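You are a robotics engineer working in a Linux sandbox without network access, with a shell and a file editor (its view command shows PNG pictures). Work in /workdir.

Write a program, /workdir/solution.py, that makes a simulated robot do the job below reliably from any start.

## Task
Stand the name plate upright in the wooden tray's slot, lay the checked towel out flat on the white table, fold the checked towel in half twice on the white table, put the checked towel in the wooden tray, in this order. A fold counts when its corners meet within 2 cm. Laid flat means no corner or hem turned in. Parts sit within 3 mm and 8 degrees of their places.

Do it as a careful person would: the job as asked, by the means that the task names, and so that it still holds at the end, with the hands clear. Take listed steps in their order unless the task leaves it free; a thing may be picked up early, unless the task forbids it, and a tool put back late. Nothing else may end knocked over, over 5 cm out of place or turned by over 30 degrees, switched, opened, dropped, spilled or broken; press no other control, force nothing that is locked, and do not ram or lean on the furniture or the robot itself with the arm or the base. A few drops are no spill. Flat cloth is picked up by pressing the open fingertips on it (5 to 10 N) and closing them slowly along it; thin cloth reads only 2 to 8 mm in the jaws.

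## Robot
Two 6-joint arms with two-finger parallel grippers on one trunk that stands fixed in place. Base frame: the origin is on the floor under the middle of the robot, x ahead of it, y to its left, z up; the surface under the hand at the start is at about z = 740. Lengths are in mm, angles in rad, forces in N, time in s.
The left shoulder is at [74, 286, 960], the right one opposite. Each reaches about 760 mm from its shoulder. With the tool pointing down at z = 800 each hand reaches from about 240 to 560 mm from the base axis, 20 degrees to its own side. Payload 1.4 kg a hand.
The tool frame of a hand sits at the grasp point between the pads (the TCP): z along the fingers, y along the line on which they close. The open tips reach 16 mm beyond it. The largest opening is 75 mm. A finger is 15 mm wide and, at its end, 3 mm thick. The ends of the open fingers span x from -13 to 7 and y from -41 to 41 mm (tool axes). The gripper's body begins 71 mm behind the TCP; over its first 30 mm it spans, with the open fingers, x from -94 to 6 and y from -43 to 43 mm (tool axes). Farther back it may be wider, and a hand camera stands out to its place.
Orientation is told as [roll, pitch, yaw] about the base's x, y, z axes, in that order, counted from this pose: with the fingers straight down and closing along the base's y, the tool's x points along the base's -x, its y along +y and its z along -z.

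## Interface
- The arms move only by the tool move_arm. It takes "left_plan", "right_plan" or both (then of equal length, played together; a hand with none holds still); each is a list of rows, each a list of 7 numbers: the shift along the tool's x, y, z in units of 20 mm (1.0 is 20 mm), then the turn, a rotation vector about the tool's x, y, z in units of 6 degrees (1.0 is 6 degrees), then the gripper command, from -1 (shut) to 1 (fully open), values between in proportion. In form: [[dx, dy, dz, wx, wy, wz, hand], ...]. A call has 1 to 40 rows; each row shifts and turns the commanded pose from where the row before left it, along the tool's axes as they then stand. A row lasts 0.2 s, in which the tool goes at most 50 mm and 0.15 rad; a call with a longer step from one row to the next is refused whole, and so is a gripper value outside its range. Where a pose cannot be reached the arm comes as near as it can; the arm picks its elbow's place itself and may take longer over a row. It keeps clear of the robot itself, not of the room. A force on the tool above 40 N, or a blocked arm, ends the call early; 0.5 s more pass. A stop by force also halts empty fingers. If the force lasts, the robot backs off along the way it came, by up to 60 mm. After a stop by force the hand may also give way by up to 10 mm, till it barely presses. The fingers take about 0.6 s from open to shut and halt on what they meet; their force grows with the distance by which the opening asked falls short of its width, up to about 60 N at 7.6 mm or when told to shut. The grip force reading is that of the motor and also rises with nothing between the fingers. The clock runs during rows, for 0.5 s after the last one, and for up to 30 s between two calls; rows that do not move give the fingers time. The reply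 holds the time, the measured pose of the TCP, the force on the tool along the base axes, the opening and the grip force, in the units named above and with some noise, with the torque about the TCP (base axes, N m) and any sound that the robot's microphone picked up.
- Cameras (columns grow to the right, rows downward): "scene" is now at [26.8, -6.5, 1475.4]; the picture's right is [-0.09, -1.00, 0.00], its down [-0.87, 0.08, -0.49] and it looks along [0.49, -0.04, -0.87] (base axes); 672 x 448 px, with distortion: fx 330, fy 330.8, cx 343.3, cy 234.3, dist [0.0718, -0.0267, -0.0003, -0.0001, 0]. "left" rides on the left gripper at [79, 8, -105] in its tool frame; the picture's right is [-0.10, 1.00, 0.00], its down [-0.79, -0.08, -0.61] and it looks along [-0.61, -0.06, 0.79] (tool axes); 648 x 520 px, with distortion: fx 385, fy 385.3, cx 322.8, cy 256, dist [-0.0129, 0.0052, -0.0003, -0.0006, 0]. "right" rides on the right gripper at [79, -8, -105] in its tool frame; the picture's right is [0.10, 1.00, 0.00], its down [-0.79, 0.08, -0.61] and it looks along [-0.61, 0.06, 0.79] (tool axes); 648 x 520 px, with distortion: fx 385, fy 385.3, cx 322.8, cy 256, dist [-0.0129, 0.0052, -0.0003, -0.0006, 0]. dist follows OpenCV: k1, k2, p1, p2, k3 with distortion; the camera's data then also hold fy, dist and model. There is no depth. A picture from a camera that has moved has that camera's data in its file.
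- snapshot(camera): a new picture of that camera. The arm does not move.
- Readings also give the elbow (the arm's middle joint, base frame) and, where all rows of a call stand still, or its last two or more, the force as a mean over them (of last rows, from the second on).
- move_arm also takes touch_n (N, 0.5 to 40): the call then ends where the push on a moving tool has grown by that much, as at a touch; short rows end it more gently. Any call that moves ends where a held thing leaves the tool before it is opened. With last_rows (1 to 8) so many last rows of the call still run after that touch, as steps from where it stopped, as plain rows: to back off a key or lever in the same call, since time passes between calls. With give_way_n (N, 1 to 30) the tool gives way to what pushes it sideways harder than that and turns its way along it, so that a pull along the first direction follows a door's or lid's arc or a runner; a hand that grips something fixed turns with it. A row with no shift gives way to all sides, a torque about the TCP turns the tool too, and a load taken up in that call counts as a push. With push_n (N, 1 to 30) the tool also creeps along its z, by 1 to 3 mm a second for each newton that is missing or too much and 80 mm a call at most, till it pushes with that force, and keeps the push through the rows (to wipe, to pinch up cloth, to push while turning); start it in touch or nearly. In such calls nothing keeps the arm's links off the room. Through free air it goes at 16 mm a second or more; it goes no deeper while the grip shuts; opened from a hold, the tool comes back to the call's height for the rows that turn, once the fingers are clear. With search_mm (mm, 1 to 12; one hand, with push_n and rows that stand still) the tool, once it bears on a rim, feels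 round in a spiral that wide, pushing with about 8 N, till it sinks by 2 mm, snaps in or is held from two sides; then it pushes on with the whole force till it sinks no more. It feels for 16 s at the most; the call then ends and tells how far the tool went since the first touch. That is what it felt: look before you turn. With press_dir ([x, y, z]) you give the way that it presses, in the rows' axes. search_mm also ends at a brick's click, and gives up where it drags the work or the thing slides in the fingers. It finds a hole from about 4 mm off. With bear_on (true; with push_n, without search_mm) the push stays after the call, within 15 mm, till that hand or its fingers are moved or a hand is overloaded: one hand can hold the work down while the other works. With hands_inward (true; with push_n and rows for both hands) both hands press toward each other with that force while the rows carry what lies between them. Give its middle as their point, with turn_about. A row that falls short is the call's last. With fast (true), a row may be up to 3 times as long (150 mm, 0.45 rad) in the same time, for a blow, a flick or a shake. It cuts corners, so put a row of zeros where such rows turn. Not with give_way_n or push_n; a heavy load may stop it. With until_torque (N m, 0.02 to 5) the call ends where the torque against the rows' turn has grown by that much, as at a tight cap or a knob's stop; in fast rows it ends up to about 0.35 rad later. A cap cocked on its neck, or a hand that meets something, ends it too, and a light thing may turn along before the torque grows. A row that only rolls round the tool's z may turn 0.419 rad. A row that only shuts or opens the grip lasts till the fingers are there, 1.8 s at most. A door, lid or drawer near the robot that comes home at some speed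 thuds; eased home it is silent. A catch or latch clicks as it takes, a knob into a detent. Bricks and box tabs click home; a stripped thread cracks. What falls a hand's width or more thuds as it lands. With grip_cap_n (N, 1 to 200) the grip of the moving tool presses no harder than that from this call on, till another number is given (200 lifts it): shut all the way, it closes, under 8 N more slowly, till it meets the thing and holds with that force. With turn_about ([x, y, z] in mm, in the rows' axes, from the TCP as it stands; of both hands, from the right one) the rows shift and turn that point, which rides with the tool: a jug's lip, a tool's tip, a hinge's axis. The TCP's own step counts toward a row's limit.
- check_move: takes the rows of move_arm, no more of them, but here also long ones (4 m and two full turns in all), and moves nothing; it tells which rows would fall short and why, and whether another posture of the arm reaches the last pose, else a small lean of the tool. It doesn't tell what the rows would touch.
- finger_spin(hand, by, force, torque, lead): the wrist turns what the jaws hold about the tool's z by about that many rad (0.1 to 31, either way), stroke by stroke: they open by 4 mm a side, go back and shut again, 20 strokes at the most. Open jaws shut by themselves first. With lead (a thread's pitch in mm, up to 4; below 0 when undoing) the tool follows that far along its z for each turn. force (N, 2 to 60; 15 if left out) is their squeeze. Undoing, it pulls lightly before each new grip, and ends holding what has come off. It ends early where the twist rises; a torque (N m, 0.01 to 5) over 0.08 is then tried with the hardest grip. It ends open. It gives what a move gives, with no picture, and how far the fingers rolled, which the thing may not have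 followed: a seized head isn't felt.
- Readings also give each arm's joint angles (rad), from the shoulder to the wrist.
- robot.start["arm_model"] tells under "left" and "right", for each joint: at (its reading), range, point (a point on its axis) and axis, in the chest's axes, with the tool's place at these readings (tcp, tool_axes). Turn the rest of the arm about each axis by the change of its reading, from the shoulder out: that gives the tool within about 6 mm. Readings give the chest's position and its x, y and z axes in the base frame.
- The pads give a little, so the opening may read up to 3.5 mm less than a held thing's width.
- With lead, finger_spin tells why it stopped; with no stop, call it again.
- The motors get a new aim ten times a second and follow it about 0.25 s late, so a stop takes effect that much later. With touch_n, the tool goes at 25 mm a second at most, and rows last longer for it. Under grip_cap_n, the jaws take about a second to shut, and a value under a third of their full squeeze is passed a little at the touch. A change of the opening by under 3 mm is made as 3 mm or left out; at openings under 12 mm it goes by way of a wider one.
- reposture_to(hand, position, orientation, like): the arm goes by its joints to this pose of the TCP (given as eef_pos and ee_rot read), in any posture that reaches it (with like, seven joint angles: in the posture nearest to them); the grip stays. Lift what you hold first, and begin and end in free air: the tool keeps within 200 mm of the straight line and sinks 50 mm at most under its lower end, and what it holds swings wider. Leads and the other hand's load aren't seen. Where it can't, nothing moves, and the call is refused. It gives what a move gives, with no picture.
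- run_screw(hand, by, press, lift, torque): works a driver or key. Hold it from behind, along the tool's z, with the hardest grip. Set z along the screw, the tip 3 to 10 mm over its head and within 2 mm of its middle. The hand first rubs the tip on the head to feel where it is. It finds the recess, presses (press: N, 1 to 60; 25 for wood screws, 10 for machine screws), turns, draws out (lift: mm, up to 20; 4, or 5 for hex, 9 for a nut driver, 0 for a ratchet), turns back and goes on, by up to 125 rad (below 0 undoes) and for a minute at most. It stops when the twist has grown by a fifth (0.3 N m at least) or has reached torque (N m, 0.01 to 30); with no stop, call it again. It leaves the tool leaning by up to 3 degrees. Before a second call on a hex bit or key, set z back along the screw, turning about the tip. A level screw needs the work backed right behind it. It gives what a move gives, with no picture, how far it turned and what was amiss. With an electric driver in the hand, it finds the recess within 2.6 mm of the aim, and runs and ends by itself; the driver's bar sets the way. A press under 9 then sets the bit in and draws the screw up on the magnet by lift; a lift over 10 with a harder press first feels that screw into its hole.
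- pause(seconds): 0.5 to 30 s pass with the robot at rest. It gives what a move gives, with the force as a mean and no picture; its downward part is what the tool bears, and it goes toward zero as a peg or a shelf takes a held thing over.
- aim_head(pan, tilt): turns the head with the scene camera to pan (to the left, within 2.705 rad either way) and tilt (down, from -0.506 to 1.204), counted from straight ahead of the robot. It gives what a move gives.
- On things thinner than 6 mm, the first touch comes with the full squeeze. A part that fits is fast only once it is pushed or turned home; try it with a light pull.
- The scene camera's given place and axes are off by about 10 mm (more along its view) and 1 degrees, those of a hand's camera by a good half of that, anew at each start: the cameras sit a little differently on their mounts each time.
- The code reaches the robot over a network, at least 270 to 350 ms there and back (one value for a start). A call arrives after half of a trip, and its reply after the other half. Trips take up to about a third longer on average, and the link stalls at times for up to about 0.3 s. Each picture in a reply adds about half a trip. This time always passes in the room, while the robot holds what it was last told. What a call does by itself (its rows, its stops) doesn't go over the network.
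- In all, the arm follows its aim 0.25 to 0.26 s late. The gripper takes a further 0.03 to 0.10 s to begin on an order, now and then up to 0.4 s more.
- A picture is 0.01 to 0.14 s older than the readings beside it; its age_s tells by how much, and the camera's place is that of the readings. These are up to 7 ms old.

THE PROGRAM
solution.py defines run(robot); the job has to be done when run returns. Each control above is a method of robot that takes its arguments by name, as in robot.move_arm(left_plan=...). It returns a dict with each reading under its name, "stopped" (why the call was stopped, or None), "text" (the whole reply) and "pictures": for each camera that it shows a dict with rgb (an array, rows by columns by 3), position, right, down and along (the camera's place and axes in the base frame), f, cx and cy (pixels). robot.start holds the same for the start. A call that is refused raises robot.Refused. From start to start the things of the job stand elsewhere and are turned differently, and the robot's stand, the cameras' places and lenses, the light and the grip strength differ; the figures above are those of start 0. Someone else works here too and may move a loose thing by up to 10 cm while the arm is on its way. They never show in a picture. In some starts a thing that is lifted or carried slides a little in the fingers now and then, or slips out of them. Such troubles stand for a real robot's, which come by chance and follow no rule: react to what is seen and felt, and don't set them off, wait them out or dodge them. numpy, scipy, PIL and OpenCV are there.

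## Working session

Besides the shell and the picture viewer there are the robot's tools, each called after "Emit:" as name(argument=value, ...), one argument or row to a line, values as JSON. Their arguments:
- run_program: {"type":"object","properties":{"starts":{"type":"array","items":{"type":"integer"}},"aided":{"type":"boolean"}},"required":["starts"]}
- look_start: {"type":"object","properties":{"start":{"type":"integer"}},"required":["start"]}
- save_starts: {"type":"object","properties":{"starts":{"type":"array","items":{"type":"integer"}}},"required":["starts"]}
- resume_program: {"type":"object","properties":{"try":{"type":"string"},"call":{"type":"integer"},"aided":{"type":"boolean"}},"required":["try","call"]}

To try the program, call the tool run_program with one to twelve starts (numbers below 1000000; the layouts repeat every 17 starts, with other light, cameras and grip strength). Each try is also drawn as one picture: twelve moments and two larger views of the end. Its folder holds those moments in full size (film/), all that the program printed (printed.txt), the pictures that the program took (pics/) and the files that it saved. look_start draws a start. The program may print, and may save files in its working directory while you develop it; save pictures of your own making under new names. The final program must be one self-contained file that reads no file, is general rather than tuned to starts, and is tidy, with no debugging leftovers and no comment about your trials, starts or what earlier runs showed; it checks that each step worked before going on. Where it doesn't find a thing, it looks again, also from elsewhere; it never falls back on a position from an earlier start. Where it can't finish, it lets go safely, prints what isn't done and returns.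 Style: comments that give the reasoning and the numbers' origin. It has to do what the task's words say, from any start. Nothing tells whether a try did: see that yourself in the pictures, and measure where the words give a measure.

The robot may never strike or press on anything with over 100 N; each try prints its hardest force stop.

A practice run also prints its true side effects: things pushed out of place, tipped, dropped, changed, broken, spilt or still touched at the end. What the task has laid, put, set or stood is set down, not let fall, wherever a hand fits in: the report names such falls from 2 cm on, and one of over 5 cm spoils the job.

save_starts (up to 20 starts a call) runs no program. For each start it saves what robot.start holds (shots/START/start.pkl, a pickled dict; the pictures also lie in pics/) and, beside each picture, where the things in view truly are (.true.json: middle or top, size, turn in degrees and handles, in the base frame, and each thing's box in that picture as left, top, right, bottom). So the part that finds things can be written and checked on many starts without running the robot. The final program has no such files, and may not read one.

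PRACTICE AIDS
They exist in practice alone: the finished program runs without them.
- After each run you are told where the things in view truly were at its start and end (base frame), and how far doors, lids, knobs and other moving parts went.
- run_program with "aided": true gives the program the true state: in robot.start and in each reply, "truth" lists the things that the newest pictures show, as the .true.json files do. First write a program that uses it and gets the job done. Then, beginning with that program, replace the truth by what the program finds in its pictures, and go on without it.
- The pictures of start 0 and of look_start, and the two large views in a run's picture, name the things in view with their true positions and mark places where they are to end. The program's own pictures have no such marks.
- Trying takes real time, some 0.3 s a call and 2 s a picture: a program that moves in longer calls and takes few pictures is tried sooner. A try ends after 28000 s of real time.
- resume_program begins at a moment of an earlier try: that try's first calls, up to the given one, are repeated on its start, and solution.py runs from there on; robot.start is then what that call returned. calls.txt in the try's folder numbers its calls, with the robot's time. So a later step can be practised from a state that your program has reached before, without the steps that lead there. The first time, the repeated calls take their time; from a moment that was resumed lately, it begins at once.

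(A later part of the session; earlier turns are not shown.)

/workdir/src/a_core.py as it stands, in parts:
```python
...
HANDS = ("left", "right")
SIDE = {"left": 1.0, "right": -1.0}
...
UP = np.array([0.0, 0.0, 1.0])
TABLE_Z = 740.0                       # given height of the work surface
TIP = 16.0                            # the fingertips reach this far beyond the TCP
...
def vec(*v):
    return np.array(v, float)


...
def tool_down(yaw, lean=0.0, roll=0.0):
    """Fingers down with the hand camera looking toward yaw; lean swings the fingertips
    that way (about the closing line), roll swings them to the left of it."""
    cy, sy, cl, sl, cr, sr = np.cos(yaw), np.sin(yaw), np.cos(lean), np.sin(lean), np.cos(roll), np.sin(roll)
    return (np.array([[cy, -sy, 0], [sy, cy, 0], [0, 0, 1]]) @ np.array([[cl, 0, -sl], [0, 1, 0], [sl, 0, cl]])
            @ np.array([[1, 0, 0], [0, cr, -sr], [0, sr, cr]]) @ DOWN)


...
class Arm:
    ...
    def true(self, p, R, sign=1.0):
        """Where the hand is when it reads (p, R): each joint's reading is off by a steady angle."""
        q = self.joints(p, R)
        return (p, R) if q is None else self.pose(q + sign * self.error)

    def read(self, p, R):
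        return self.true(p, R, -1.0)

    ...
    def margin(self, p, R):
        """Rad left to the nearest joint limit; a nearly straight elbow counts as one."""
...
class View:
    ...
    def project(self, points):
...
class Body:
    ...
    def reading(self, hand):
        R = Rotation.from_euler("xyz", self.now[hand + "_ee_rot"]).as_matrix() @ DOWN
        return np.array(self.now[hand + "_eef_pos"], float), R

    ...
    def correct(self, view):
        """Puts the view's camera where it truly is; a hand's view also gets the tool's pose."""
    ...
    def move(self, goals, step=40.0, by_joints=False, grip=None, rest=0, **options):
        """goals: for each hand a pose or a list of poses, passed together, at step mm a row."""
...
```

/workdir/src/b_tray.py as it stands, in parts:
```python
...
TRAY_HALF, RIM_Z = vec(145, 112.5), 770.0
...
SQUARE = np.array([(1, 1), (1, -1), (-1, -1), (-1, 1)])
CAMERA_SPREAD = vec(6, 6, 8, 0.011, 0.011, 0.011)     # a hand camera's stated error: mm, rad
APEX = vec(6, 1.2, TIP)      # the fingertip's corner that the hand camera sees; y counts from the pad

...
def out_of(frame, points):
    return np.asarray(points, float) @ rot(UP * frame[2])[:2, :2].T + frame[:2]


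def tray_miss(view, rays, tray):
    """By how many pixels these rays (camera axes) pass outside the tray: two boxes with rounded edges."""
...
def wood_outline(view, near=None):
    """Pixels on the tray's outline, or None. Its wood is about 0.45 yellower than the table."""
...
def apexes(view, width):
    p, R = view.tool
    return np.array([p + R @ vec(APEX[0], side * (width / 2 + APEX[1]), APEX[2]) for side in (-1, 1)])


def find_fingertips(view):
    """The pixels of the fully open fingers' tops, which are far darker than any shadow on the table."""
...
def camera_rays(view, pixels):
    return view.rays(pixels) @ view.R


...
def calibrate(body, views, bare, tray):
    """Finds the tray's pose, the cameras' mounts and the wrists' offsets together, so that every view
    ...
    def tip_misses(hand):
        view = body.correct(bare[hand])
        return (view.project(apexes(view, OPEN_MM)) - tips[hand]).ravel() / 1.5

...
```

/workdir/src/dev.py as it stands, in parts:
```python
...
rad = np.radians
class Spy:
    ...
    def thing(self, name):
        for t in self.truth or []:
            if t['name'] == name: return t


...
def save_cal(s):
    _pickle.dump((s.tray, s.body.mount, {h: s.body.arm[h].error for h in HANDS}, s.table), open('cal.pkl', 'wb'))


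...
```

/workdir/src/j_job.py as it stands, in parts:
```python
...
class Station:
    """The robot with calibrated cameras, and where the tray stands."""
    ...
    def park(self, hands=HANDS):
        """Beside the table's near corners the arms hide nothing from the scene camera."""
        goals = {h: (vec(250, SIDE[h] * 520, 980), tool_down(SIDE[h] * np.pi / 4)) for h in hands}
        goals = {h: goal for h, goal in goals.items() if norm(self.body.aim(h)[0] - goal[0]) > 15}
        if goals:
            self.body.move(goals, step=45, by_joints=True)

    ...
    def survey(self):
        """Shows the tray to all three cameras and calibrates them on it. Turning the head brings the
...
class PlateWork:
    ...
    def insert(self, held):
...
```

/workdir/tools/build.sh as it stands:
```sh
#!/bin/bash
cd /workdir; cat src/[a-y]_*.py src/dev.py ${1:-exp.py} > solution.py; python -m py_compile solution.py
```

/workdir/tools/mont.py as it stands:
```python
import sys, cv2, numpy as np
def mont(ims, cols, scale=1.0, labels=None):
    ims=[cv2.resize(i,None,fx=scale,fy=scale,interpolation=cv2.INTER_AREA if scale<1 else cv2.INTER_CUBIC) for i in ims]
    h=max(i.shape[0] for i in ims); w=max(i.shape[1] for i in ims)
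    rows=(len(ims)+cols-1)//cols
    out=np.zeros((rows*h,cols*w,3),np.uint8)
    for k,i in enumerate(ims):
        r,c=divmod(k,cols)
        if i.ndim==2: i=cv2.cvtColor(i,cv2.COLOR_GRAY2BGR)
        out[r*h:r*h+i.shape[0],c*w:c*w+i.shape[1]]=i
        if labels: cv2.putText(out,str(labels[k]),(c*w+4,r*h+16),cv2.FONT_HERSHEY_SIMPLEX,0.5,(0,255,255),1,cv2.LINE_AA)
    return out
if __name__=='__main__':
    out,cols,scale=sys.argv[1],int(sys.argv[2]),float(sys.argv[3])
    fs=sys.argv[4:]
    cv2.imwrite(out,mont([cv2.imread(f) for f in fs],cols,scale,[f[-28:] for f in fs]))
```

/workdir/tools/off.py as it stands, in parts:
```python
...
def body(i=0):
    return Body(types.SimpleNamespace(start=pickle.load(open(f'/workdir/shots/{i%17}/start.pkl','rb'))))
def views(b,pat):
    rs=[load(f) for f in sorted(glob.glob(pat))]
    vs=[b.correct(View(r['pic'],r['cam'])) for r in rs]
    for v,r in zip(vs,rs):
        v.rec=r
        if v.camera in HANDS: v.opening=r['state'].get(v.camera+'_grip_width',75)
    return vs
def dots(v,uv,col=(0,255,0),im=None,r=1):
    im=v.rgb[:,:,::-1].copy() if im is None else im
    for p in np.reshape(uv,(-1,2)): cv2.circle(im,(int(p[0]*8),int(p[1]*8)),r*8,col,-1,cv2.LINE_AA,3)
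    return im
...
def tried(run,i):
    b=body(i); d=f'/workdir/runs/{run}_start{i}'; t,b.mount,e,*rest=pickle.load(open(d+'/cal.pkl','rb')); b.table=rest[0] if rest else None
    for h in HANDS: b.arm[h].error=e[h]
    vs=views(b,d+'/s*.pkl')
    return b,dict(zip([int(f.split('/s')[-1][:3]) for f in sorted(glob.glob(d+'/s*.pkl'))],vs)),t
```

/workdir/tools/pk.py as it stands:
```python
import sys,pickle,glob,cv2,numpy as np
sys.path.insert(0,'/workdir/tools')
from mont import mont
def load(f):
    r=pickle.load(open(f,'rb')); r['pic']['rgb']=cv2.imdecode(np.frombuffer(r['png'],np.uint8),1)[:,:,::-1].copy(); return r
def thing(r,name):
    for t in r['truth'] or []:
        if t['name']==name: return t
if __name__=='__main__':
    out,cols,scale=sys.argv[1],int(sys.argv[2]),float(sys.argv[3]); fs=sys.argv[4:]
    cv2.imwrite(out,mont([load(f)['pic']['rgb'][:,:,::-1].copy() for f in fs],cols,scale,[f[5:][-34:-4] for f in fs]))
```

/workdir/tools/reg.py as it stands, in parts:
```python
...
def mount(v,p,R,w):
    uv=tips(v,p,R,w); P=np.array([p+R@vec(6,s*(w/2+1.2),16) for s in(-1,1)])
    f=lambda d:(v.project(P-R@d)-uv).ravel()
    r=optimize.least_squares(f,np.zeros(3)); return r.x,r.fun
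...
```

View /workdir/tmp/b.png

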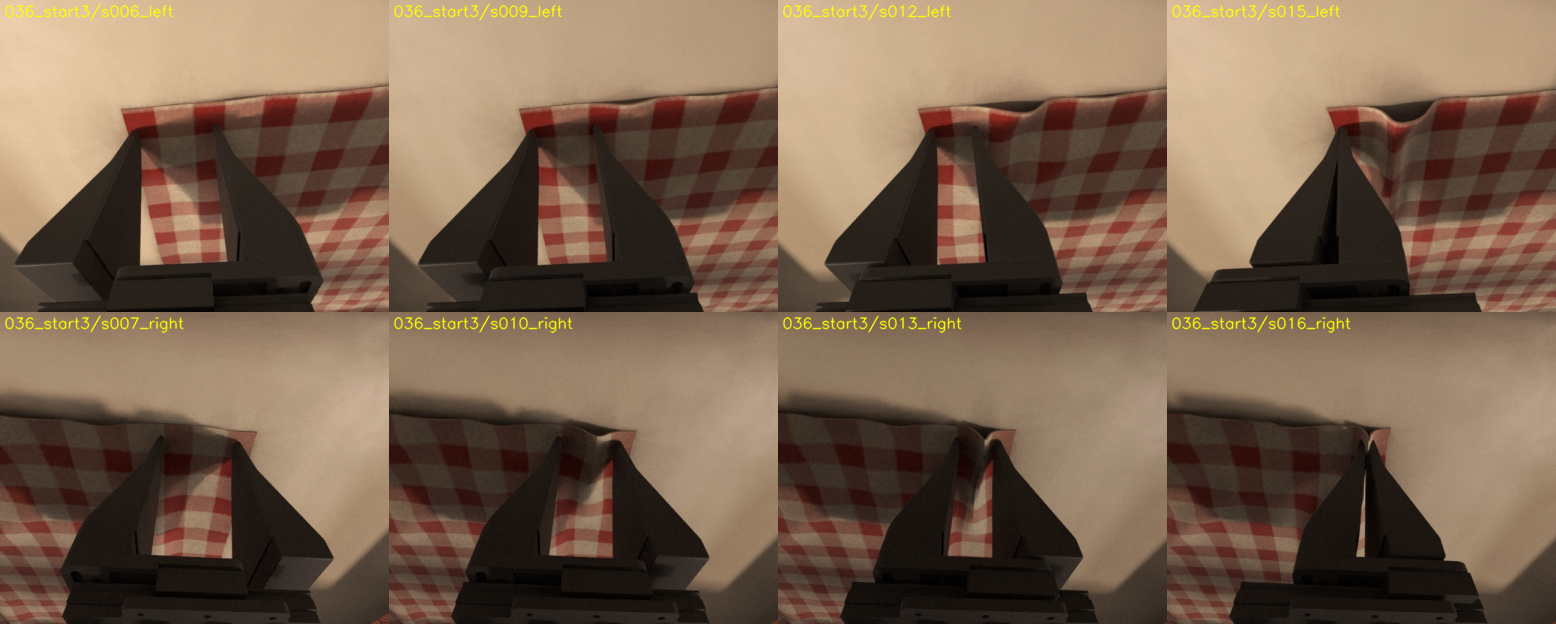

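```bash
cd /workdir && cat > exp.py <<'E'

def run(robot):
    r=Spy(robot,False); s=Station(r); s.survey(); save_cal(s); b=s.body
    near=s.table[0][0]; y0=s.tray[1]+112; log=[]
    for h in HANDS:
        for x,y,yaw in ((max(near+40,300),y0+200,-90*SIDE[h]),(near+130 if near>200 else 420,y0+240 if h=='left' else y0+110,-90*SIDE[h]),(max(near+60,320),y0+200,0)):
            R0=tool_down(rad(yaw)); tip=vec(x,y,TABLE_Z)
            def pose(roll,dz):
                R=tool_down(rad(yaw),0,rad(roll)); return tip-TIP*R[:,2]+dz*UP,R
            if min(b.arm[h].margin(*pose(a,0)) for a in (-7,7))<0.05: print('skip',h,x,y); continue
            b.move({h:pose(-6,60)},by_joints=True,grip=1.0); b.move({h:[pose(-6,12),pose(-6,-16)]},step=9,rest=2)
            for roll in (-6,-4.5,-3,-1.5,0,1.5,3,4.5,6,3,0,-3,-6):
                b.move({h:pose(roll,-16)},rest=2); p,R=b.pose(h)
                log.append((h,x,y,yaw,roll,p,R,np.array(b.now[h+'_wrist_force']),np.array(b.now[h+'_moment']),b.reading(h)))
            b.move({h:pose(0,80)},step=20)
        s.park([h])
    _pickle.dump(log,open('rock.pkl','wb'))
E
tools/build.sh
```

```text
(no output)
```

Emit:
run_program(
  starts=[3,0,8,9],
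  aided=true,
)

```text
start 3: the program ran to its end; ended at 171 s after 92 calls; force stops 0; side effects: none; picture: runs/037_start3/film.png
truly, at the start (base frame, mm): name plate middle [210.0, -361.0, 768.0], turned -75.0 degrees; checked towel middle [397.0, 238.0, 759.0], its own corners [[358.0, 245.0, 741.0], [289.0, 164.0, 770.0], [395.0, 144.0, 741.0], [558.0, 287.0, 741.0]], 30% lying open; white table top [430.0, -55.0, 740.0], turned -90.0 degrees; linen tray top [420.0, -420.0, 746.0], turned -90.0 degrees; wooden tray middle [411.0, -420.0, 755.0], turned -90.0 degrees
truly, at the end (base frame, mm): name plate middle [210.0, -361.0, 768.0], turned -75.0 degrees; checked towel middle [397.0, 238.0, 759.0], its own corners [[358.0, 245.0, 741.0], [289.0, 164.0, 770.0], [395.0, 144.0, 741.0], [558.0, 287.0, 741.0]], 30% lying open; white table top [430.0, -55.0, 740.0], turned -90.0 degrees; linen tray top [420.0, -420.0, 746.0], turned -90.0 degrees; wooden tray middle [411.0, -420.0, 755.0], turned -90.0 degrees
skip left 420 -67.40909860527313
skip left 320 -107.40909860527313

start 0: the program ran to its end; ended at 134 s after 75 calls; force stops 0; side effects: none; picture: runs/037_start0/film.png
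truly, at the start (base frame, mm): name plate middle [210.0, -448.0, 768.0], turned -102.0 degrees; checked towel middle [447.0, 238.0, 759.0], its own corners [[408.0, 245.0, 741.0], [339.0, 164.0, 770.0], [445.0, 144.0, 741.0], [608.0, 287.0, 741.0]], 30% lying open; white table top [480.0, -55.0, 740.0], turned -90.0 degrees; linen tray top [470.0, -420.0, 746.0], turned -90.0 degrees; wooden tray middle [461.0, -420.0, 755.0], turned -90.0 degrees
truly, at the end (base frame, mm): name plate middle [210.0, -448.0, 768.0], turned -102.0 degrees; checked towel middle [447.0, 238.0, 759.0], its own corners [[408.0, 245.0, 741.0], [339.0, 164.0, 770.0], [445.0, 144.0, 741.0], [608.0, 287.0, 741.0]], 30% lying open; white table top [480.0, -55.0, 740.0], turned -90.0 degrees; linen tray top [470.0, -420.0, 746.0], turned -90.0 degrees; wooden tray middle [461.0, -420.0, 755.0], turned -90.0 degrees
skip left 300 -112.17054582696522
skip left 420 -72.17054582696522
skip left 320 -112.17054582696522

start 8: the program ran to its end; ended at 140 s after 75 calls; force stops 0; side effects: none; picture: runs/037_start8/film.png
truly, at the start (base frame, mm): name plate middle [329.0, -442.0, 768.0], turned -107.0 degrees; checked towel middle [497.0, 188.0, 759.0], its own corners [[458.0, 195.0, 741.0], [389.0, 114.0, 770.0], [495.0, 94.0, 741.0], [658.0, 237.0, 741.0]], 30% lying open; white table top [530.0, -105.0, 740.0], turned -90.0 degrees; linen tray top [520.0, -470.0, 746.0], turned -90.0 degrees; wooden tray middle [511.0, -470.0, 755.0], turned -90.0 degrees
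truly, at the end (base frame, mm): name plate middle [329.0, -442.0, 768.0], turned -107.0 degrees; checked towel middle [497.0, 188.0, 759.0], its own corners [[458.0, 195.0, 741.0], [389.0, 114.0, 770.0], [495.0, 94.0, 741.0], [658.0, 237.0, 741.0]], 30% lying open; white table top [530.0, -105.0, 740.0], turned -90.0 degrees; linen tray top [520.0, -470.0, 746.0], turned -90.0 degrees; wooden tray middle [511.0, -470.0, 755.0], turned -90.0 degrees
skip left 300 -151.7843118084973
skip left 364.0 -111.7843118084973
skip left 320 -151.7843118084973

start 9: the program ran to its end; ended at 218 s after 124 calls; force stops 0; side effects: none; picture: runs/037_start9/film.png
truly, at the start (base frame, mm): name plate middle [276.0, -302.0, 768.0], turned -74.0 degrees; checked towel middle [497.0, 288.0, 759.0], its own corners [[458.0, 295.0, 741.0], [389.0, 214.0, 770.0], [495.0, 194.0, 741.0], [658.0, 337.0, 741.0]], 30% lying open; white table top [530.0, -5.0, 740.0], turned -90.0 degrees; linen tray top [520.0, -370.0, 746.0], turned -90.0 degrees; wooden tray middle [511.0, -370.0, 755.0], turned -90.0 degrees
truly, at the end (base frame, mm): name plate middle [276.0, -302.0, 768.0], turned -74.0 degrees; checked towel middle [497.0, 288.0, 759.0], its own corners [[458.0, 295.0, 741.0], [389.0, 214.0, 770.0], [495.0, 194.0, 741.0], [658.0, 337.0, 741.0]], 30% lying open; white table top [530.0, -5.0, 740.0], turned -90.0 degrees; linen tray top [520.0, -370.0, 746.0], turned -90.0 degrees; wooden tray middle [511.0, -370.0, 755.0], turned -90.0 degrees
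```

```bash
cd /workdir && cat > tmp/t2.py <<'E'
import sys; sys.path.insert(0,'/workdir/tools')
from off import *
import matplotlib; matplotlib.use('Agg'); import matplotlib.pyplot as plt
E
python -c "import matplotlib" 2>&1; cat > tmp/t2.py <<'E'
import sys; sys.path.insert(0,'/workdir/tools')
from off import *
np.set_printoptions(precision=2)
for i in (3,9):
    log=pickle.load(open(f'runs/037_start{i}/rock.pkl','rb'))
    for k in range(0,len(log),13):
        L=log[k:k+13]; print(i,L[0][:4])
        roll=np.array([np.degrees(l[6][2,1]) for l in L]); z=np.array([(l[5]+TIP*l[6][:,2])[2]-740 for l in L]); M=np.array([l[8]@l[6][:,0] for l in L])
        print(' roll',roll.round(1)); print(' z   ',z.round(1)); print(' Mx  ',M, 'F',np.mean([l[7][2] for l in L]).round(1))
E
python tmp/t2.py | head -44
```

```text
Traceback (most recent call last):
  File "<string>", line 1, in <module>
    import matplotlib
ModuleNotFoundError: No module named 'matplotlib'
3 ('left', 300, np.float64(-107.40909860527313), -90.0)
 roll [-5.3 -3.6 -2.1 -0.7 -0.1  0.8  2.6  4.   5.8  4.2  0.9 -1.3 -4.3]
 z    [8.  6.6 5.8 4.4 4.9 5.6 6.8 7.6 9.  7.7 5.6 5.  7. ]
 Mx   [-0.25 -0.21 -0.23 -0.23  0.3   0.4   0.33  0.4   0.36  0.26  0.24 -0.24 -0.3 ] F 7.6
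3 ('right', 300, np.float64(-107.40909860527313), 90.0)
 roll [-5.6 -4.7 -3.1 -1.4  0.   1.1  2.2  3.7  5.3  2.8  0.2 -2.  -5.2]
 z    [5.2 4.8 3.6 2.5 1.5 1.3 1.9 3.6 4.3 2.7 1.5 3.  5.1]
 Mx   [-0.65 -0.59 -0.54 -0.5  -0.44  0.41  0.42  0.44  0.52  0.47 -0.54 -0.69 -0.77] F 14.0
3 ('right', 420, np.float64(-197.40909860527313), 90.0)
 roll [-6.1 -5.  -3.6 -2.2 -0.3  0.9  2.2  3.4  4.9  2.9 -0.2 -3.1 -5.8]
 z    [4.5 3.6 2.9 2.1 0.9 0.9 2.  2.6 3.6 2.3 0.9 2.6 4.4]
 Mx   [-0.42 -0.49 -0.43 -0.37 -0.35  0.31  0.3   0.33  0.34  0.35 -0.45 -0.54 -0.66] F 10.4
3 ('right', 320, np.float64(-107.40909860527313), 0)
 roll [-5.6 -3.9 -2.5 -0.8  0.5  1.1  2.5  4.1  5.5  4.1  0.5 -1.4 -4.2]
 z    [5.7 4.6 3.4 2.3 1.4 2.  2.7 3.9 4.8 4.  1.7 2.6 4.7]
 Mx   [-0.36 -0.39 -0.42 -0.32 -0.21  0.47  0.55  0.55  0.61  0.33  0.3  -0.41 -0.43] F 11.1
9 ('left', 300, np.float64(-65.2689459173589), -90.0)
 roll [-5.3 -3.6 -2.3 -1.6 -0.7  0.7  2.5  4.1  5.7  3.9  0.5 -2.  -4.2]
 z    [12.2 10.9  9.9 10.  10.4 11.2 12.2 13.1 14.3 12.9 11.   9.5 11.5]
 Mx   [-0.31 -0.26 -0.35  0.38  0.44  0.47  0.46  0.5   0.5   0.31  0.33 -0.23 -0.36] F 10.0
9 ('left', np.float64(362.0), np.float64(-25.268945917358906), -90.0)
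 roll [-5.4 -3.9 -2.4 -1.5 -0.3  1.2  2.8  4.1  5.6  4.   1.2 -2.  -4. ]
 z    [11.1  9.8  8.8  8.5  9.3 10.2 11.  11.8 12.6 11.6 10.1  8.5  9.7]
 Mx   [-0.29 -0.36 -0.29  0.38  0.41  0.46  0.45  0.47  0.5   0.34  0.32 -0.18 -0.37] F 9.7
9 ('left', 320, np.float64(-65.2689459173589), 0)
 roll [-6.4 -5.5 -4.1 -3.  -1.2  0.   1.4  2.5  4.2  2.2 -0.3 -3.  -6.1]
 z    [12.6 12.1 11.4 10.9 10.4  9.6 10.  11.1 12.6 10.9  9.8 11.3 12.5]
 Mx   [-0.4  -0.36 -0.32 -0.3  -0.25 -0.31  0.3   0.37  0.4   0.35 -0.41 -0.47 -0.52] F 10.1
9 ('right', 300, np.float64(-65.2689459173589), 90.0)
 roll [-5.8 -4.7 -3.6 -1.7 -0.2  0.6  2.1  3.4  4.9  2.7  0.2 -2.2 -5.2]
 z    [5.5 5.1 4.1 3.1 1.9 1.8 2.8 3.8 4.8 3.5 2.  3.3 5.4]
 Mx   [-0.54 -0.54 -0.39 -0.37 -0.37  0.35  0.44  0.43  0.46  0.4  -0.45 -0.52 -0.67] F 12.1
9 ('right', np.float64(362.0), np.float64(-155.2689459173589), 90.0)
 roll [-6.2 -5.4 -3.7 -2.1 -0.7  0.6  2.   3.2  4.9  2.9 -0.2 -2.4 -5.8]
 z    [4.8 4.3 3.1 2.3 1.2 0.9 1.9 2.9 4.  2.7 1.2 2.5 4.8]
 Mx   [-0.55 -0.51 -0.47 -0.41 -0.37  0.34  0.33  0.41  0.38  0.42 -0.44 -0.62 -0.7 ] F 11.4
9 ('right', 320, np.float64(-65.2689459173589), 0)
 roll [-5.4 -4.2 -2.8 -1.2  0.4  0.7  2.5  3.9  5.8  3.6  0.7 -1.6 -4.5]
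 z    [5.5 4.9 3.7 2.7 1.8 2.  3.1 3.9 5.1 3.9 2.  3.1 5. ]
 Mx   [-0.29 -0.29 -0.34 -0.3   0.38  0.45  0.5   0.54  0.57  0.44  0.27 -0.44 -0.34] F 10.2
```

```bash
cd /workdir && sed -n 80,160p src/b_tray.py
```

```text
    return np.array([p + R @ vec(APEX[0], side * (width / 2 + APEX[1]), APEX[2]) for side in (-1, 1)])


def find_fingertips(view):
    """The pixels of the fully open fingers' tops, which are far darker than any shadow on the table."""
    grey = cv2.GaussianBlur(view.rgb[..., 0].astype(np.float32), (0, 0), 0.8)
    ratio = grey / np.maximum(cv2.morphologyEx(grey, cv2.MORPH_CLOSE, np.ones((1, 91), np.uint8)), 1)
    tops = []
    for u, v in view.project(apexes(view, OPEN_MM)).astype(int):
        window = ratio[v - 60:v + 60, u - 70:u + 70]
        labels, _ = ndimage.label(window < 0.5 * (1 + np.percentile(window, 4)))
        rows, columns = np.nonzero(labels == np.bincount(labels.ravel(), (labels > 0).ravel() / window.ravel()).argmax())
        tops.append((columns[rows <= rows.min() + 2].mean() + u - 70, rows.min() + v - 60))
    return np.array(tops)


def camera_rays(view, pixels):
    return view.rays(pixels) @ view.R


def tray_pose(view, near=None):
    """The tray's (x, y, yaw) from one view, or None. The box tells its two ends apart."""
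    pixels = wood_outline(view, near)
    if pixels is None:
        return None
    rays = camera_rays(view, pixels)
    points = view.on_level(pixels, RIM_Z)[:, :2]
    guesses = [near] if near is not None else [np.r_[0.5 * (points.min(0) + points.max(0)), yaw]
                                               for yaw in np.arange(-4, 4) * np.pi / 4]
    # The fourth unknown is a margin in pixels: an uncalibrated camera shows the tray too large or small.
    fit = min((optimize.least_squares(lambda t: tray_miss(view, rays, t[:3]) - t[3], np.r_[guess, 0], loss="soft_l1",
                                      x_scale=[1, 1, 0.01, 1]) for guess in guesses), key=lambda r: r.cost)
    return np.r_[fit.x[:2], wrap(fit.x[2])] if np.median(np.abs(fit.fun)) < 1.5 and abs(fit.x[3]) < 7 else None


def calibrate(body, views, bare, tray):
    """Finds the tray's pose, the cameras' mounts and the wrists' offsets together, so that every view
    shows the same tray. The priors are the stated errors of the cameras and of the readings. Also
    returns the camera of each view that agrees."""
    tips = {hand: find_fingertips(view) for hand, view in bare.items()}

    def tip_misses(hand):
        view = body.correct(bare[hand])
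        return (view.project(apexes(view, OPEN_MM)) - tips[hand]).ravel() / 1.5

    # First the fingertips alone, to know which part of each picture the fingers hide.
    for hand in HANDS:
        def mount_misses(x):
            body.mount[hand] = x * CAMERA_SPREAD
            return np.r_[x, tip_misses(hand)]
        mount_misses(optimize.least_squares(mount_misses, np.zeros(6)).x)
    outlines = [(view, wood_outline(body.correct(view), tray)) for view in views]
    outlines = [(view, camera_rays(view, pixels)) for view, pixels in outlines if pixels is not None]
    cameras = list(body.mount)
    spread = np.r_[100, 100, 1, [0.4] * 3, 10, 10, 14, [0.018] * 3,
                   CAMERA_SPREAD, CAMERA_SPREAD, [0.008, 0.008, 0.008, 0.03, 0.04, 0.08] * 2]

    def residuals(x, soft):
        values = x * spread
        for k, camera in enumerate(cameras):
            body.mount[camera] = values[6 + 6 * k:12 + 6 * k]
        for k, hand in enumerate(HANDS):
            body.arm[hand].error = values[24 + 6 * k:30 + 6 * k]
        parts = [x]
        for view, rays in outlines:
            # The outline's pixels lie about 0.8 inside the edge; values[3:6] adjust this to each camera's blur.
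            miss = tray_miss(body.correct(view), rays, tray + values[:3]) + 0.8 - values[3 + cameras.index(view.camera)]
            parts.append(miss / (1 + (miss / soft) ** 2) ** 0.35 * (0.6 if view.camera == "scene" else 0.25))
        return np.concatenate(parts + [tip_misses(hand) for hand in HANDS])

    x = np.zeros(len(spread))
    for soft in (30.0, 4.0, 1.5):
        x = optimize.least_squares(residuals, x, args=(soft,), max_nfev=12).x
    residuals(x, 1.5)
    tray = tray + (x * spread)[:3]
    return tray, [view.camera for view, rays in outlines if np.median(np.abs(tray_miss(view, rays, tray))) < 3]
```

```bash
cd /workdir && python - <<'E'
s=open('src/b_tray.py').read()
s=s.replace("def calibrate(body, views, bare, tray):","def calibrate(body, views, bare, tray, touches=()):")
s=s.replace('''returns the camera of each view that agrees."""''','''returns the camera of each view that agrees. touches: (hand, side, reading) for each time that
    the open fingertip on that side bore on the table."""''')
s=s.replace('''        return np.concatenate(parts + [tip_misses(hand) for hand in HANDS])
''','''        for hand, side, reading in touches:
            p, R = body.arm[hand].true(*reading)
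            parts.append([((p + R @ (TOE * (1, side, 1)))[2] - TABLE_Z) / 0.15])
        return np.concatenate(parts + [tip_misses(hand) for hand in HANDS])
''')
s=s.replace("APEX = vec(","TOE = vec(0, 41, TIP)        # the outer edge of a fully open fingertip\nAPEX = vec(")
open('src/b_tray.py','w').write(s)
E
cat > tmp/t2.py <<'E'
import sys,time; sys.path.insert(0,'/workdir/tools')
from off import *
np.set_printoptions(precision=1)
for i in (3,9,0,8):
    log=pickle.load(open(f'runs/037_start{i}/rock.pkl','rb'))
    b,vs,t=tried('037',i); vs=list(vs.values()); truth=thing(vs[0].rec,'linen tray')
    def show(tag):
        print(i,tag,'tray',t[:2]-truth['top'][:2],'scene',b.mount['scene'][:3],*[(h[0],np.degrees(b.arm[h].error)) for h in HANDS])
        out=[]
        for k in range(0,len(log),13):
            L=log[k:k+13]; h=L[0][0]; z=[]
            for l in (L[1],L[7]):
                p,R=b.arm[h].true(*l[9]); z.append(min((p+R@(TOE*(1,s,1)))[2] for s in (-1,1))-740)
            out.append('%s%d %.1f/%.1f'%(h[0],L[0][3],*z))
        print('    ',' | '.join(out))
    show('old')
    bare={'left':vs[3],'right':vs[6]}; views=vs[:3]+vs[4:6]+vs[7:10]
    touches=[]
    seen=set()
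    for k in range(0,len(log),13):
        L=log[k:k+13]
        if L[0][:1]+L[0][3:4] in seen: continue
        seen.add(L[0][:1]+L[0][3:4])
        touches+=[(L[0][0],1,L[1][9]),(L[0][0],-1,L[7][9])]
    t0=time.time(); t,ag=calibrate(b,views,bare,t,touches); show('new %d %.0fs'%(len(ag),time.time()-t0))
E
python tmp/t2.py
```

```text
3 old tray [-4.8  0.6] scene [ 2.9 -3.1 13. ] ('l', array([ 0. , -0.1,  0. , -0. ,  1.4, -0.9])) ('r', array([-0.1, -0.1, -0.2,  1. , -1.1, -0.7]))
     l-90 4.0/4.7 | r90 1.4/0.9 | r90 0.1/0.1 | r0 1.8/0.9
3 new 8 4s tray [-4.9 -1.3] scene [ 2.7 -3.7 12. ] ('l', array([-0.6,  0.3,  0.3, -0.9,  0.9, -1.6])) ('r', array([ 0.1,  0.1, -0.2,  0.8, -0.8,  0.1]))
     l-90 -0.1/0.1 | r90 0.3/0.0 | r90 -1.1/-1.0 | r0 0.1/-0.3
9 old tray [-3.5 -7.3] scene [2.7 0.7 6.2] ('l', array([ 0.2, -0.6, -0.2, -0.2,  1.1,  3.8])) ('r', array([-0.6, -0.2, -0.2,  0.3, -0.5, -2.4]))
     l-90 8.3/10.2 | l-90 7.0/8.9 | l0 8.2/9.3 | r90 1.7/1.4 | r90 0.4/0.6 | r0 1.9/1.1
9 new 6 7s tray [-4.7 -7.2] scene [2.6 1.7 7.1] ('l', array([ 0.5,  0.2,  0.4, -2.6,  0.7, -3.8])) ('r', array([-0.5, -0.1, -0.1,  0.2, -0.4, -1.7]))
     l-90 -0.1/0.7 | l-90 -1.5/-0.7 | l0 -0.3/-0.2 | r90 0.3/-0.0 | r90 -0.9/-0.8 | r0 0.0/-0.3
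0 old tray [-5.3 -4.2] scene [5.4 3.6 4.8] ('l', array([-0. , -0.1, -0. ,  0.6,  1.6, -3.2])) ('r', array([ 0.1, -0.1, -0.2,  0.6,  1. , -2.5]))
     r90 0.3/-0.7 | r90 -0.8/-1.1 | r0 0.6/-0.1
0 new 8 4s tray [-5.3 -5.9] scene [5.  3.2 4. ] ('l', array([-0.1, -0. ,  0. ,  0.4,  1.6, -3.2])) ('r', array([ 0.5, -0.2,  0.1,  0.4,  1.6, -1.5]))
     r90 0.3/-0.1 | r90 -0.7/-0.5 | r0 0.0/-0.2
8 old tray [6.7 6.2] scene [ 7.1  4.2 10. ] ('l', array([ 0.4, -0. ,  0.1,  1.1,  0.8,  0.4])) ('r', array([-0.3, -0.2, -0.2, -1.9, -1.7,  0.8]))
     r90 -0.5/-1.7 | r90 -1.3/-2.1 | r0 0.2/-0.8
8 new 8 6s tray [6.9 3.1] scene [7.3 2.3 8.4] ('l', array([0.4, 0.1, 0.1, 0.9, 0.9, 0.5])) ('r', array([ 0.1, -0.4, -0. , -2.1, -0.8,  1.7]))
     r90 0.1/-0.1 | r90 -0.4/-0.4 | r0 0.1/-0.1
```

```bash
cd /workdir && cat > tmp/t3.py <<'E'
import sys,time; sys.path.insert(0,'/workdir/tools')
from off import *
np.set_printoptions(precision=1)
i=9
log=pickle.load(open(f'runs/037_start{i}/rock.pkl','rb'))
b,vs,t=tried('037',i); vs=list(vs.values())
bare={'left':vs[3],'right':vs[6]}; views=vs[:3]+vs[4:6]+vs[7:10]
ims=[]
def show():
    print(b.mount['left'][:3],np.degrees(b.mount['left'][3:]),np.degrees(b.arm['left'].error))
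    for v in [vs[3]]+views[3:5]:
        b.correct(v); px=wood_outline(v,t) if v is not vs[3] else None
        im=dots(v,v.project(np.c_[out_of(t,TRAY_HALF*SQUARE),[RIM_Z]*4]),(0,0,255),r=3); im=dots(v,v.project(apexes(v,75)),(255,0,0),im,2)
        if px is not None:
            m=tray_miss(v,camera_rays(v,px),t); print(np.percentile(m,(10,50,90))); im=dots(v,px,(0,255,0),im)
        else: im=dots(v,find_fingertips(v),(0,255,0),im,2)
        ims.append(cv2.resize(im,None,fx=.7,fy=.7,interpolation=cv2.INTER_AREA))
show()
touches=[]
for k in (0,26):
    L=log[k:k+13]; touches+=[(L[0][0],1,L[1][9]),(L[0][0],-1,L[7][9])]
t,ag=calibrate(b,views,bare,t,touches); show()
cv2.imwrite('tmp/a.png',mont(ims,3))
E
python tmp/t3.py
```

```text
[ 9.7 -2.2 36.8] [ 0.1 -0.1 -2.5] [ 0.2 -0.6 -0.2 -0.2  1.1  3.8]
[-9.3 -2.1 -1. ]
[-15.1  -6.4  -0.1]
[11.5  3.  51.5] [ 1.4  2.5 -9.8] [ 0.5  0.2  0.4 -2.6  0.7 -3.7]
[-22.9   0.1  18.8]
[-43.8 -11.6  14. ]
```

View /workdir/tmp/a.png

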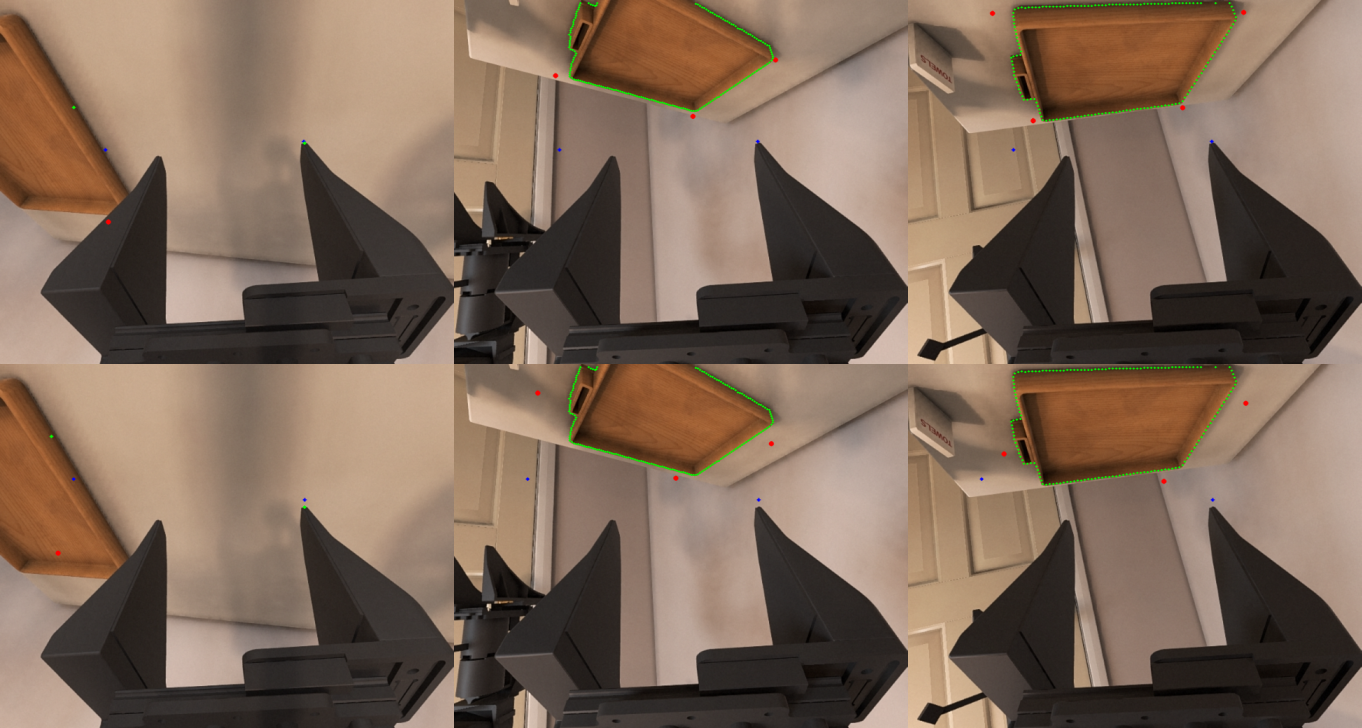

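```bash
cd /workdir && python - <<'E'
s=open('src/b_tray.py').read()
s=s.replace('''def find_fingertips(view):
    """The pixels of the fully open fingers' tops, which are far darker than any shadow on the table."""
    grey = cv2.GaussianBlur(view.rgb[..., 0].astype(np.float32), (0, 0), 0.8)
''','''def find_fingertips(views):
    """The pixels of the fully open fingers' tops: only the fingers are dark in all of a hand's views."""
    view = views[0]
    grey = cv2.GaussianBlur(np.max([v.rgb[..., 0] for v in views], 0).astype(np.float32), (0, 0), 0.8)
''')
s=s.replace("def calibrate(body, views, bare, tray, touches=()):","def calibrate(body, views, tray, touches=()):")
s=s.replace('''    tips = {hand: find_fingertips(view) for hand, view in bare.items()}

    def tip_misses(hand):
        view = body.correct(bare[hand])
''','''    body.mount = {camera: np.zeros(6) for camera in body.mount}
    own = {hand: [body.correct(view) for view in views if view.camera == hand] for hand in HANDS}
    tips = {hand: find_fingertips(own[hand]) for hand in HANDS}

    def tip_misses(hand):
        view = body.correct(own[hand][0])
''')
open('src/b_tray.py','w').write(s)
E
cat > tmp/t3.py <<'E'
import sys,time; sys.path.insert(0,'/workdir/tools')
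from off import *
np.set_printoptions(precision=1)
ims=[]; done=set()
for d in sorted(glob.glob('runs/0[23]*_start*/cal.pkl'))[::-1]:
    run,i=d[5:8],int(d.split('start')[1].split('/')[0])
    if i in done: continue
    done.add(i)
    b,vs,t=tried(run,i); vs=list(vs.values())[:10]
    old={h:b.mount[h].copy() for h in HANDS}; b.mount={c:np.zeros(6) for c in b.mount}; o=[]
    for h in HANDS:
        own=[b.correct(v) for v in vs if v.camera==h]
        if not own: continue
        tp=find_fingertips(own); one=find_fingertips(own[:1]); o.append((h[0],np.abs(tp-one).max().round(1),old[h][:3]))
        im=np.max([v.rgb[:,:,::-1] for v in own],0).copy(); im=dots(own[0],tp,(0,255,0),im,1); ims.append(cv2.resize(im[150:290,170:500],None,fx=.6,fy=.6,interpolation=cv2.INTER_AREA))
    print(run,i,*o)
cv2.imwrite('tmp/a.png',mont(ims,6))
E
python tmp/t3.py
```

```text
037 9 ('l', np.float64(77.2), array([ 9.7, -2.2, 36.8])) ('r', np.float64(0.2), array([-3.4, -0.9, -0.5]))
037 8 ('l', np.float64(0.2), array([0.8, 2.4, 0.1])) ('r', np.float64(0.0), array([-4.3,  7.9,  0.7]))
037 3 ('l', np.float64(0.2), array([ 8.8, -2.2, 10.1])) ('r', np.float64(1.0), array([-3.7,  0.1,  0.8]))
037 0 ('l', np.float64(0.1), array([-3.5, -6.8, 11.3])) ('r', np.float64(0.1), array([ 4.4,  4.1, 10.1]))
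034 7 ('l', np.float64(0.4), array([-4.6, -1.5,  2.7])) ('r', np.float64(0.3), array([ 8.1, -4.3, -1.7]))
034 14 ('l', np.float64(1.0), array([ 2.1, -3.9, -0.8])) ('r', np.float64(0.2), array([  0.6,   1.4, -11. ]))
034 11 ('l', np.float64(0.0), array([-0.5, -1.2, -3.4])) ('r', np.float64(0.0), array([-0.7,  0.3, -6.5]))
032 2 ('l', np.float64(1.0), array([ 2.5,  3. , 10.6])) ('r', np.float64(1.0), array([-0.9,  4. , -7.3]))
032 164 ('l', np.float64(0.3), array([-3.2,  1.9,  0. ])) ('r', np.float64(1.0), array([ 2.1, -2.5, -3.8]))
032 147 ('l', np.float64(0.1), array([ 1.5, -1.8, -1.4])) ('r', np.float64(1.0), array([4.3, 0.3, 7.5]))
032 130 ('l', np.float64(0.0), array([-2.6,  4.9,  8.7])) ('r', np.float64(0.2), array([-3.4,  4.3, 14.7]))
029 96 ('l', np.float64(0.2), array([4.2, 2.6, 5.2])) ('r', np.float64(0.5), array([-0.8,  1.9,  6. ]))
028 113 ('l', np.float64(0.3), array([-0.7,  2.4,  1.7])) ('r', np.float64(0.4), array([-2.1, -2.7,  0.5]))
027 125 ('l', np.float64(0.0), array([-2. , -4.5,  4.9])) ('r', np.float64(0.5), array([ 4.5, -2.6,  3. ]))
027 103 ('l', np.float64(0.5), array([ 1.4, -2.4, -9.7])) ('r', np.float64(0.3), array([-2.6, -1.4,  8.4]))
026 77 ('l', np.float64(0.0), array([-0.4, -4.1, -5.4])) ('r', np.float64(0.2), array([-3. ,  6.6, -5. ]))
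026 58 ('l', np.float64(57.5), array([ 3. ,  3.1, 12.9])) ('r', np.float64(0.2), array([ 2.3, -3. , -7.6]))
026 4 ('l', np.float64(0.0), array([ 2. ,  1.1, -1.2])) ('r', np.float64(0.3), array([ 1.3, -2.8, -1.2]))
026 39 ('l', np.float64(0.1), array([ 1.1, -3.6,  0.7])) ('r', np.float64(0.2), array([ 0.6, -1.6, -4.6]))
026 20 ('l', np.float64(1.0), array([-1.5, -7.6,  3.9])) ('r', np.float64(0.1), array([  4.4,   0. , -13.7]))
025 6 ('l', np.float64(0.2), array([ 0.7, -5. ,  0.2])) ('r', np.float64(66.0), array([ 2.1, -2.3, -4.3]))
025 5 ('l', np.float64(21.3), array([ 8.8, -0.2, 10.3])) ('r', np.float64(0.3), array([-0.5, -0.6,  1.2]))
025 16 ('l', np.float64(57.2), array([ 4.4, -0.4, 39.8])) ('r', np.float64(79.0), array([-4.4, -8.6, -4.3]))
025 15 ('l', np.float64(0.3), array([ 2.9,  0.5, -0.2])) ('r', np.float64(48.0), array([8.4, 3.6, 6.6]))
025 13 ('l', np.float64(0.1), array([-4.1, -0.2, 11.4])) ('r', np.float64(67.0), array([ 2.2, -2.7,  9.7]))
025 12 ('l', np.float64(0.5), array([ 5.6, -0.9, 10.7])) ('r', np.float64(62.0), array([-0.3, -2.1,  1.6]))
025 1 ('l', np.float64(81.3), array([ 6.9, -0.8, 39.4])) ('r', np.float64(71.0), array([-0.6, -5.6, 11.9]))
```

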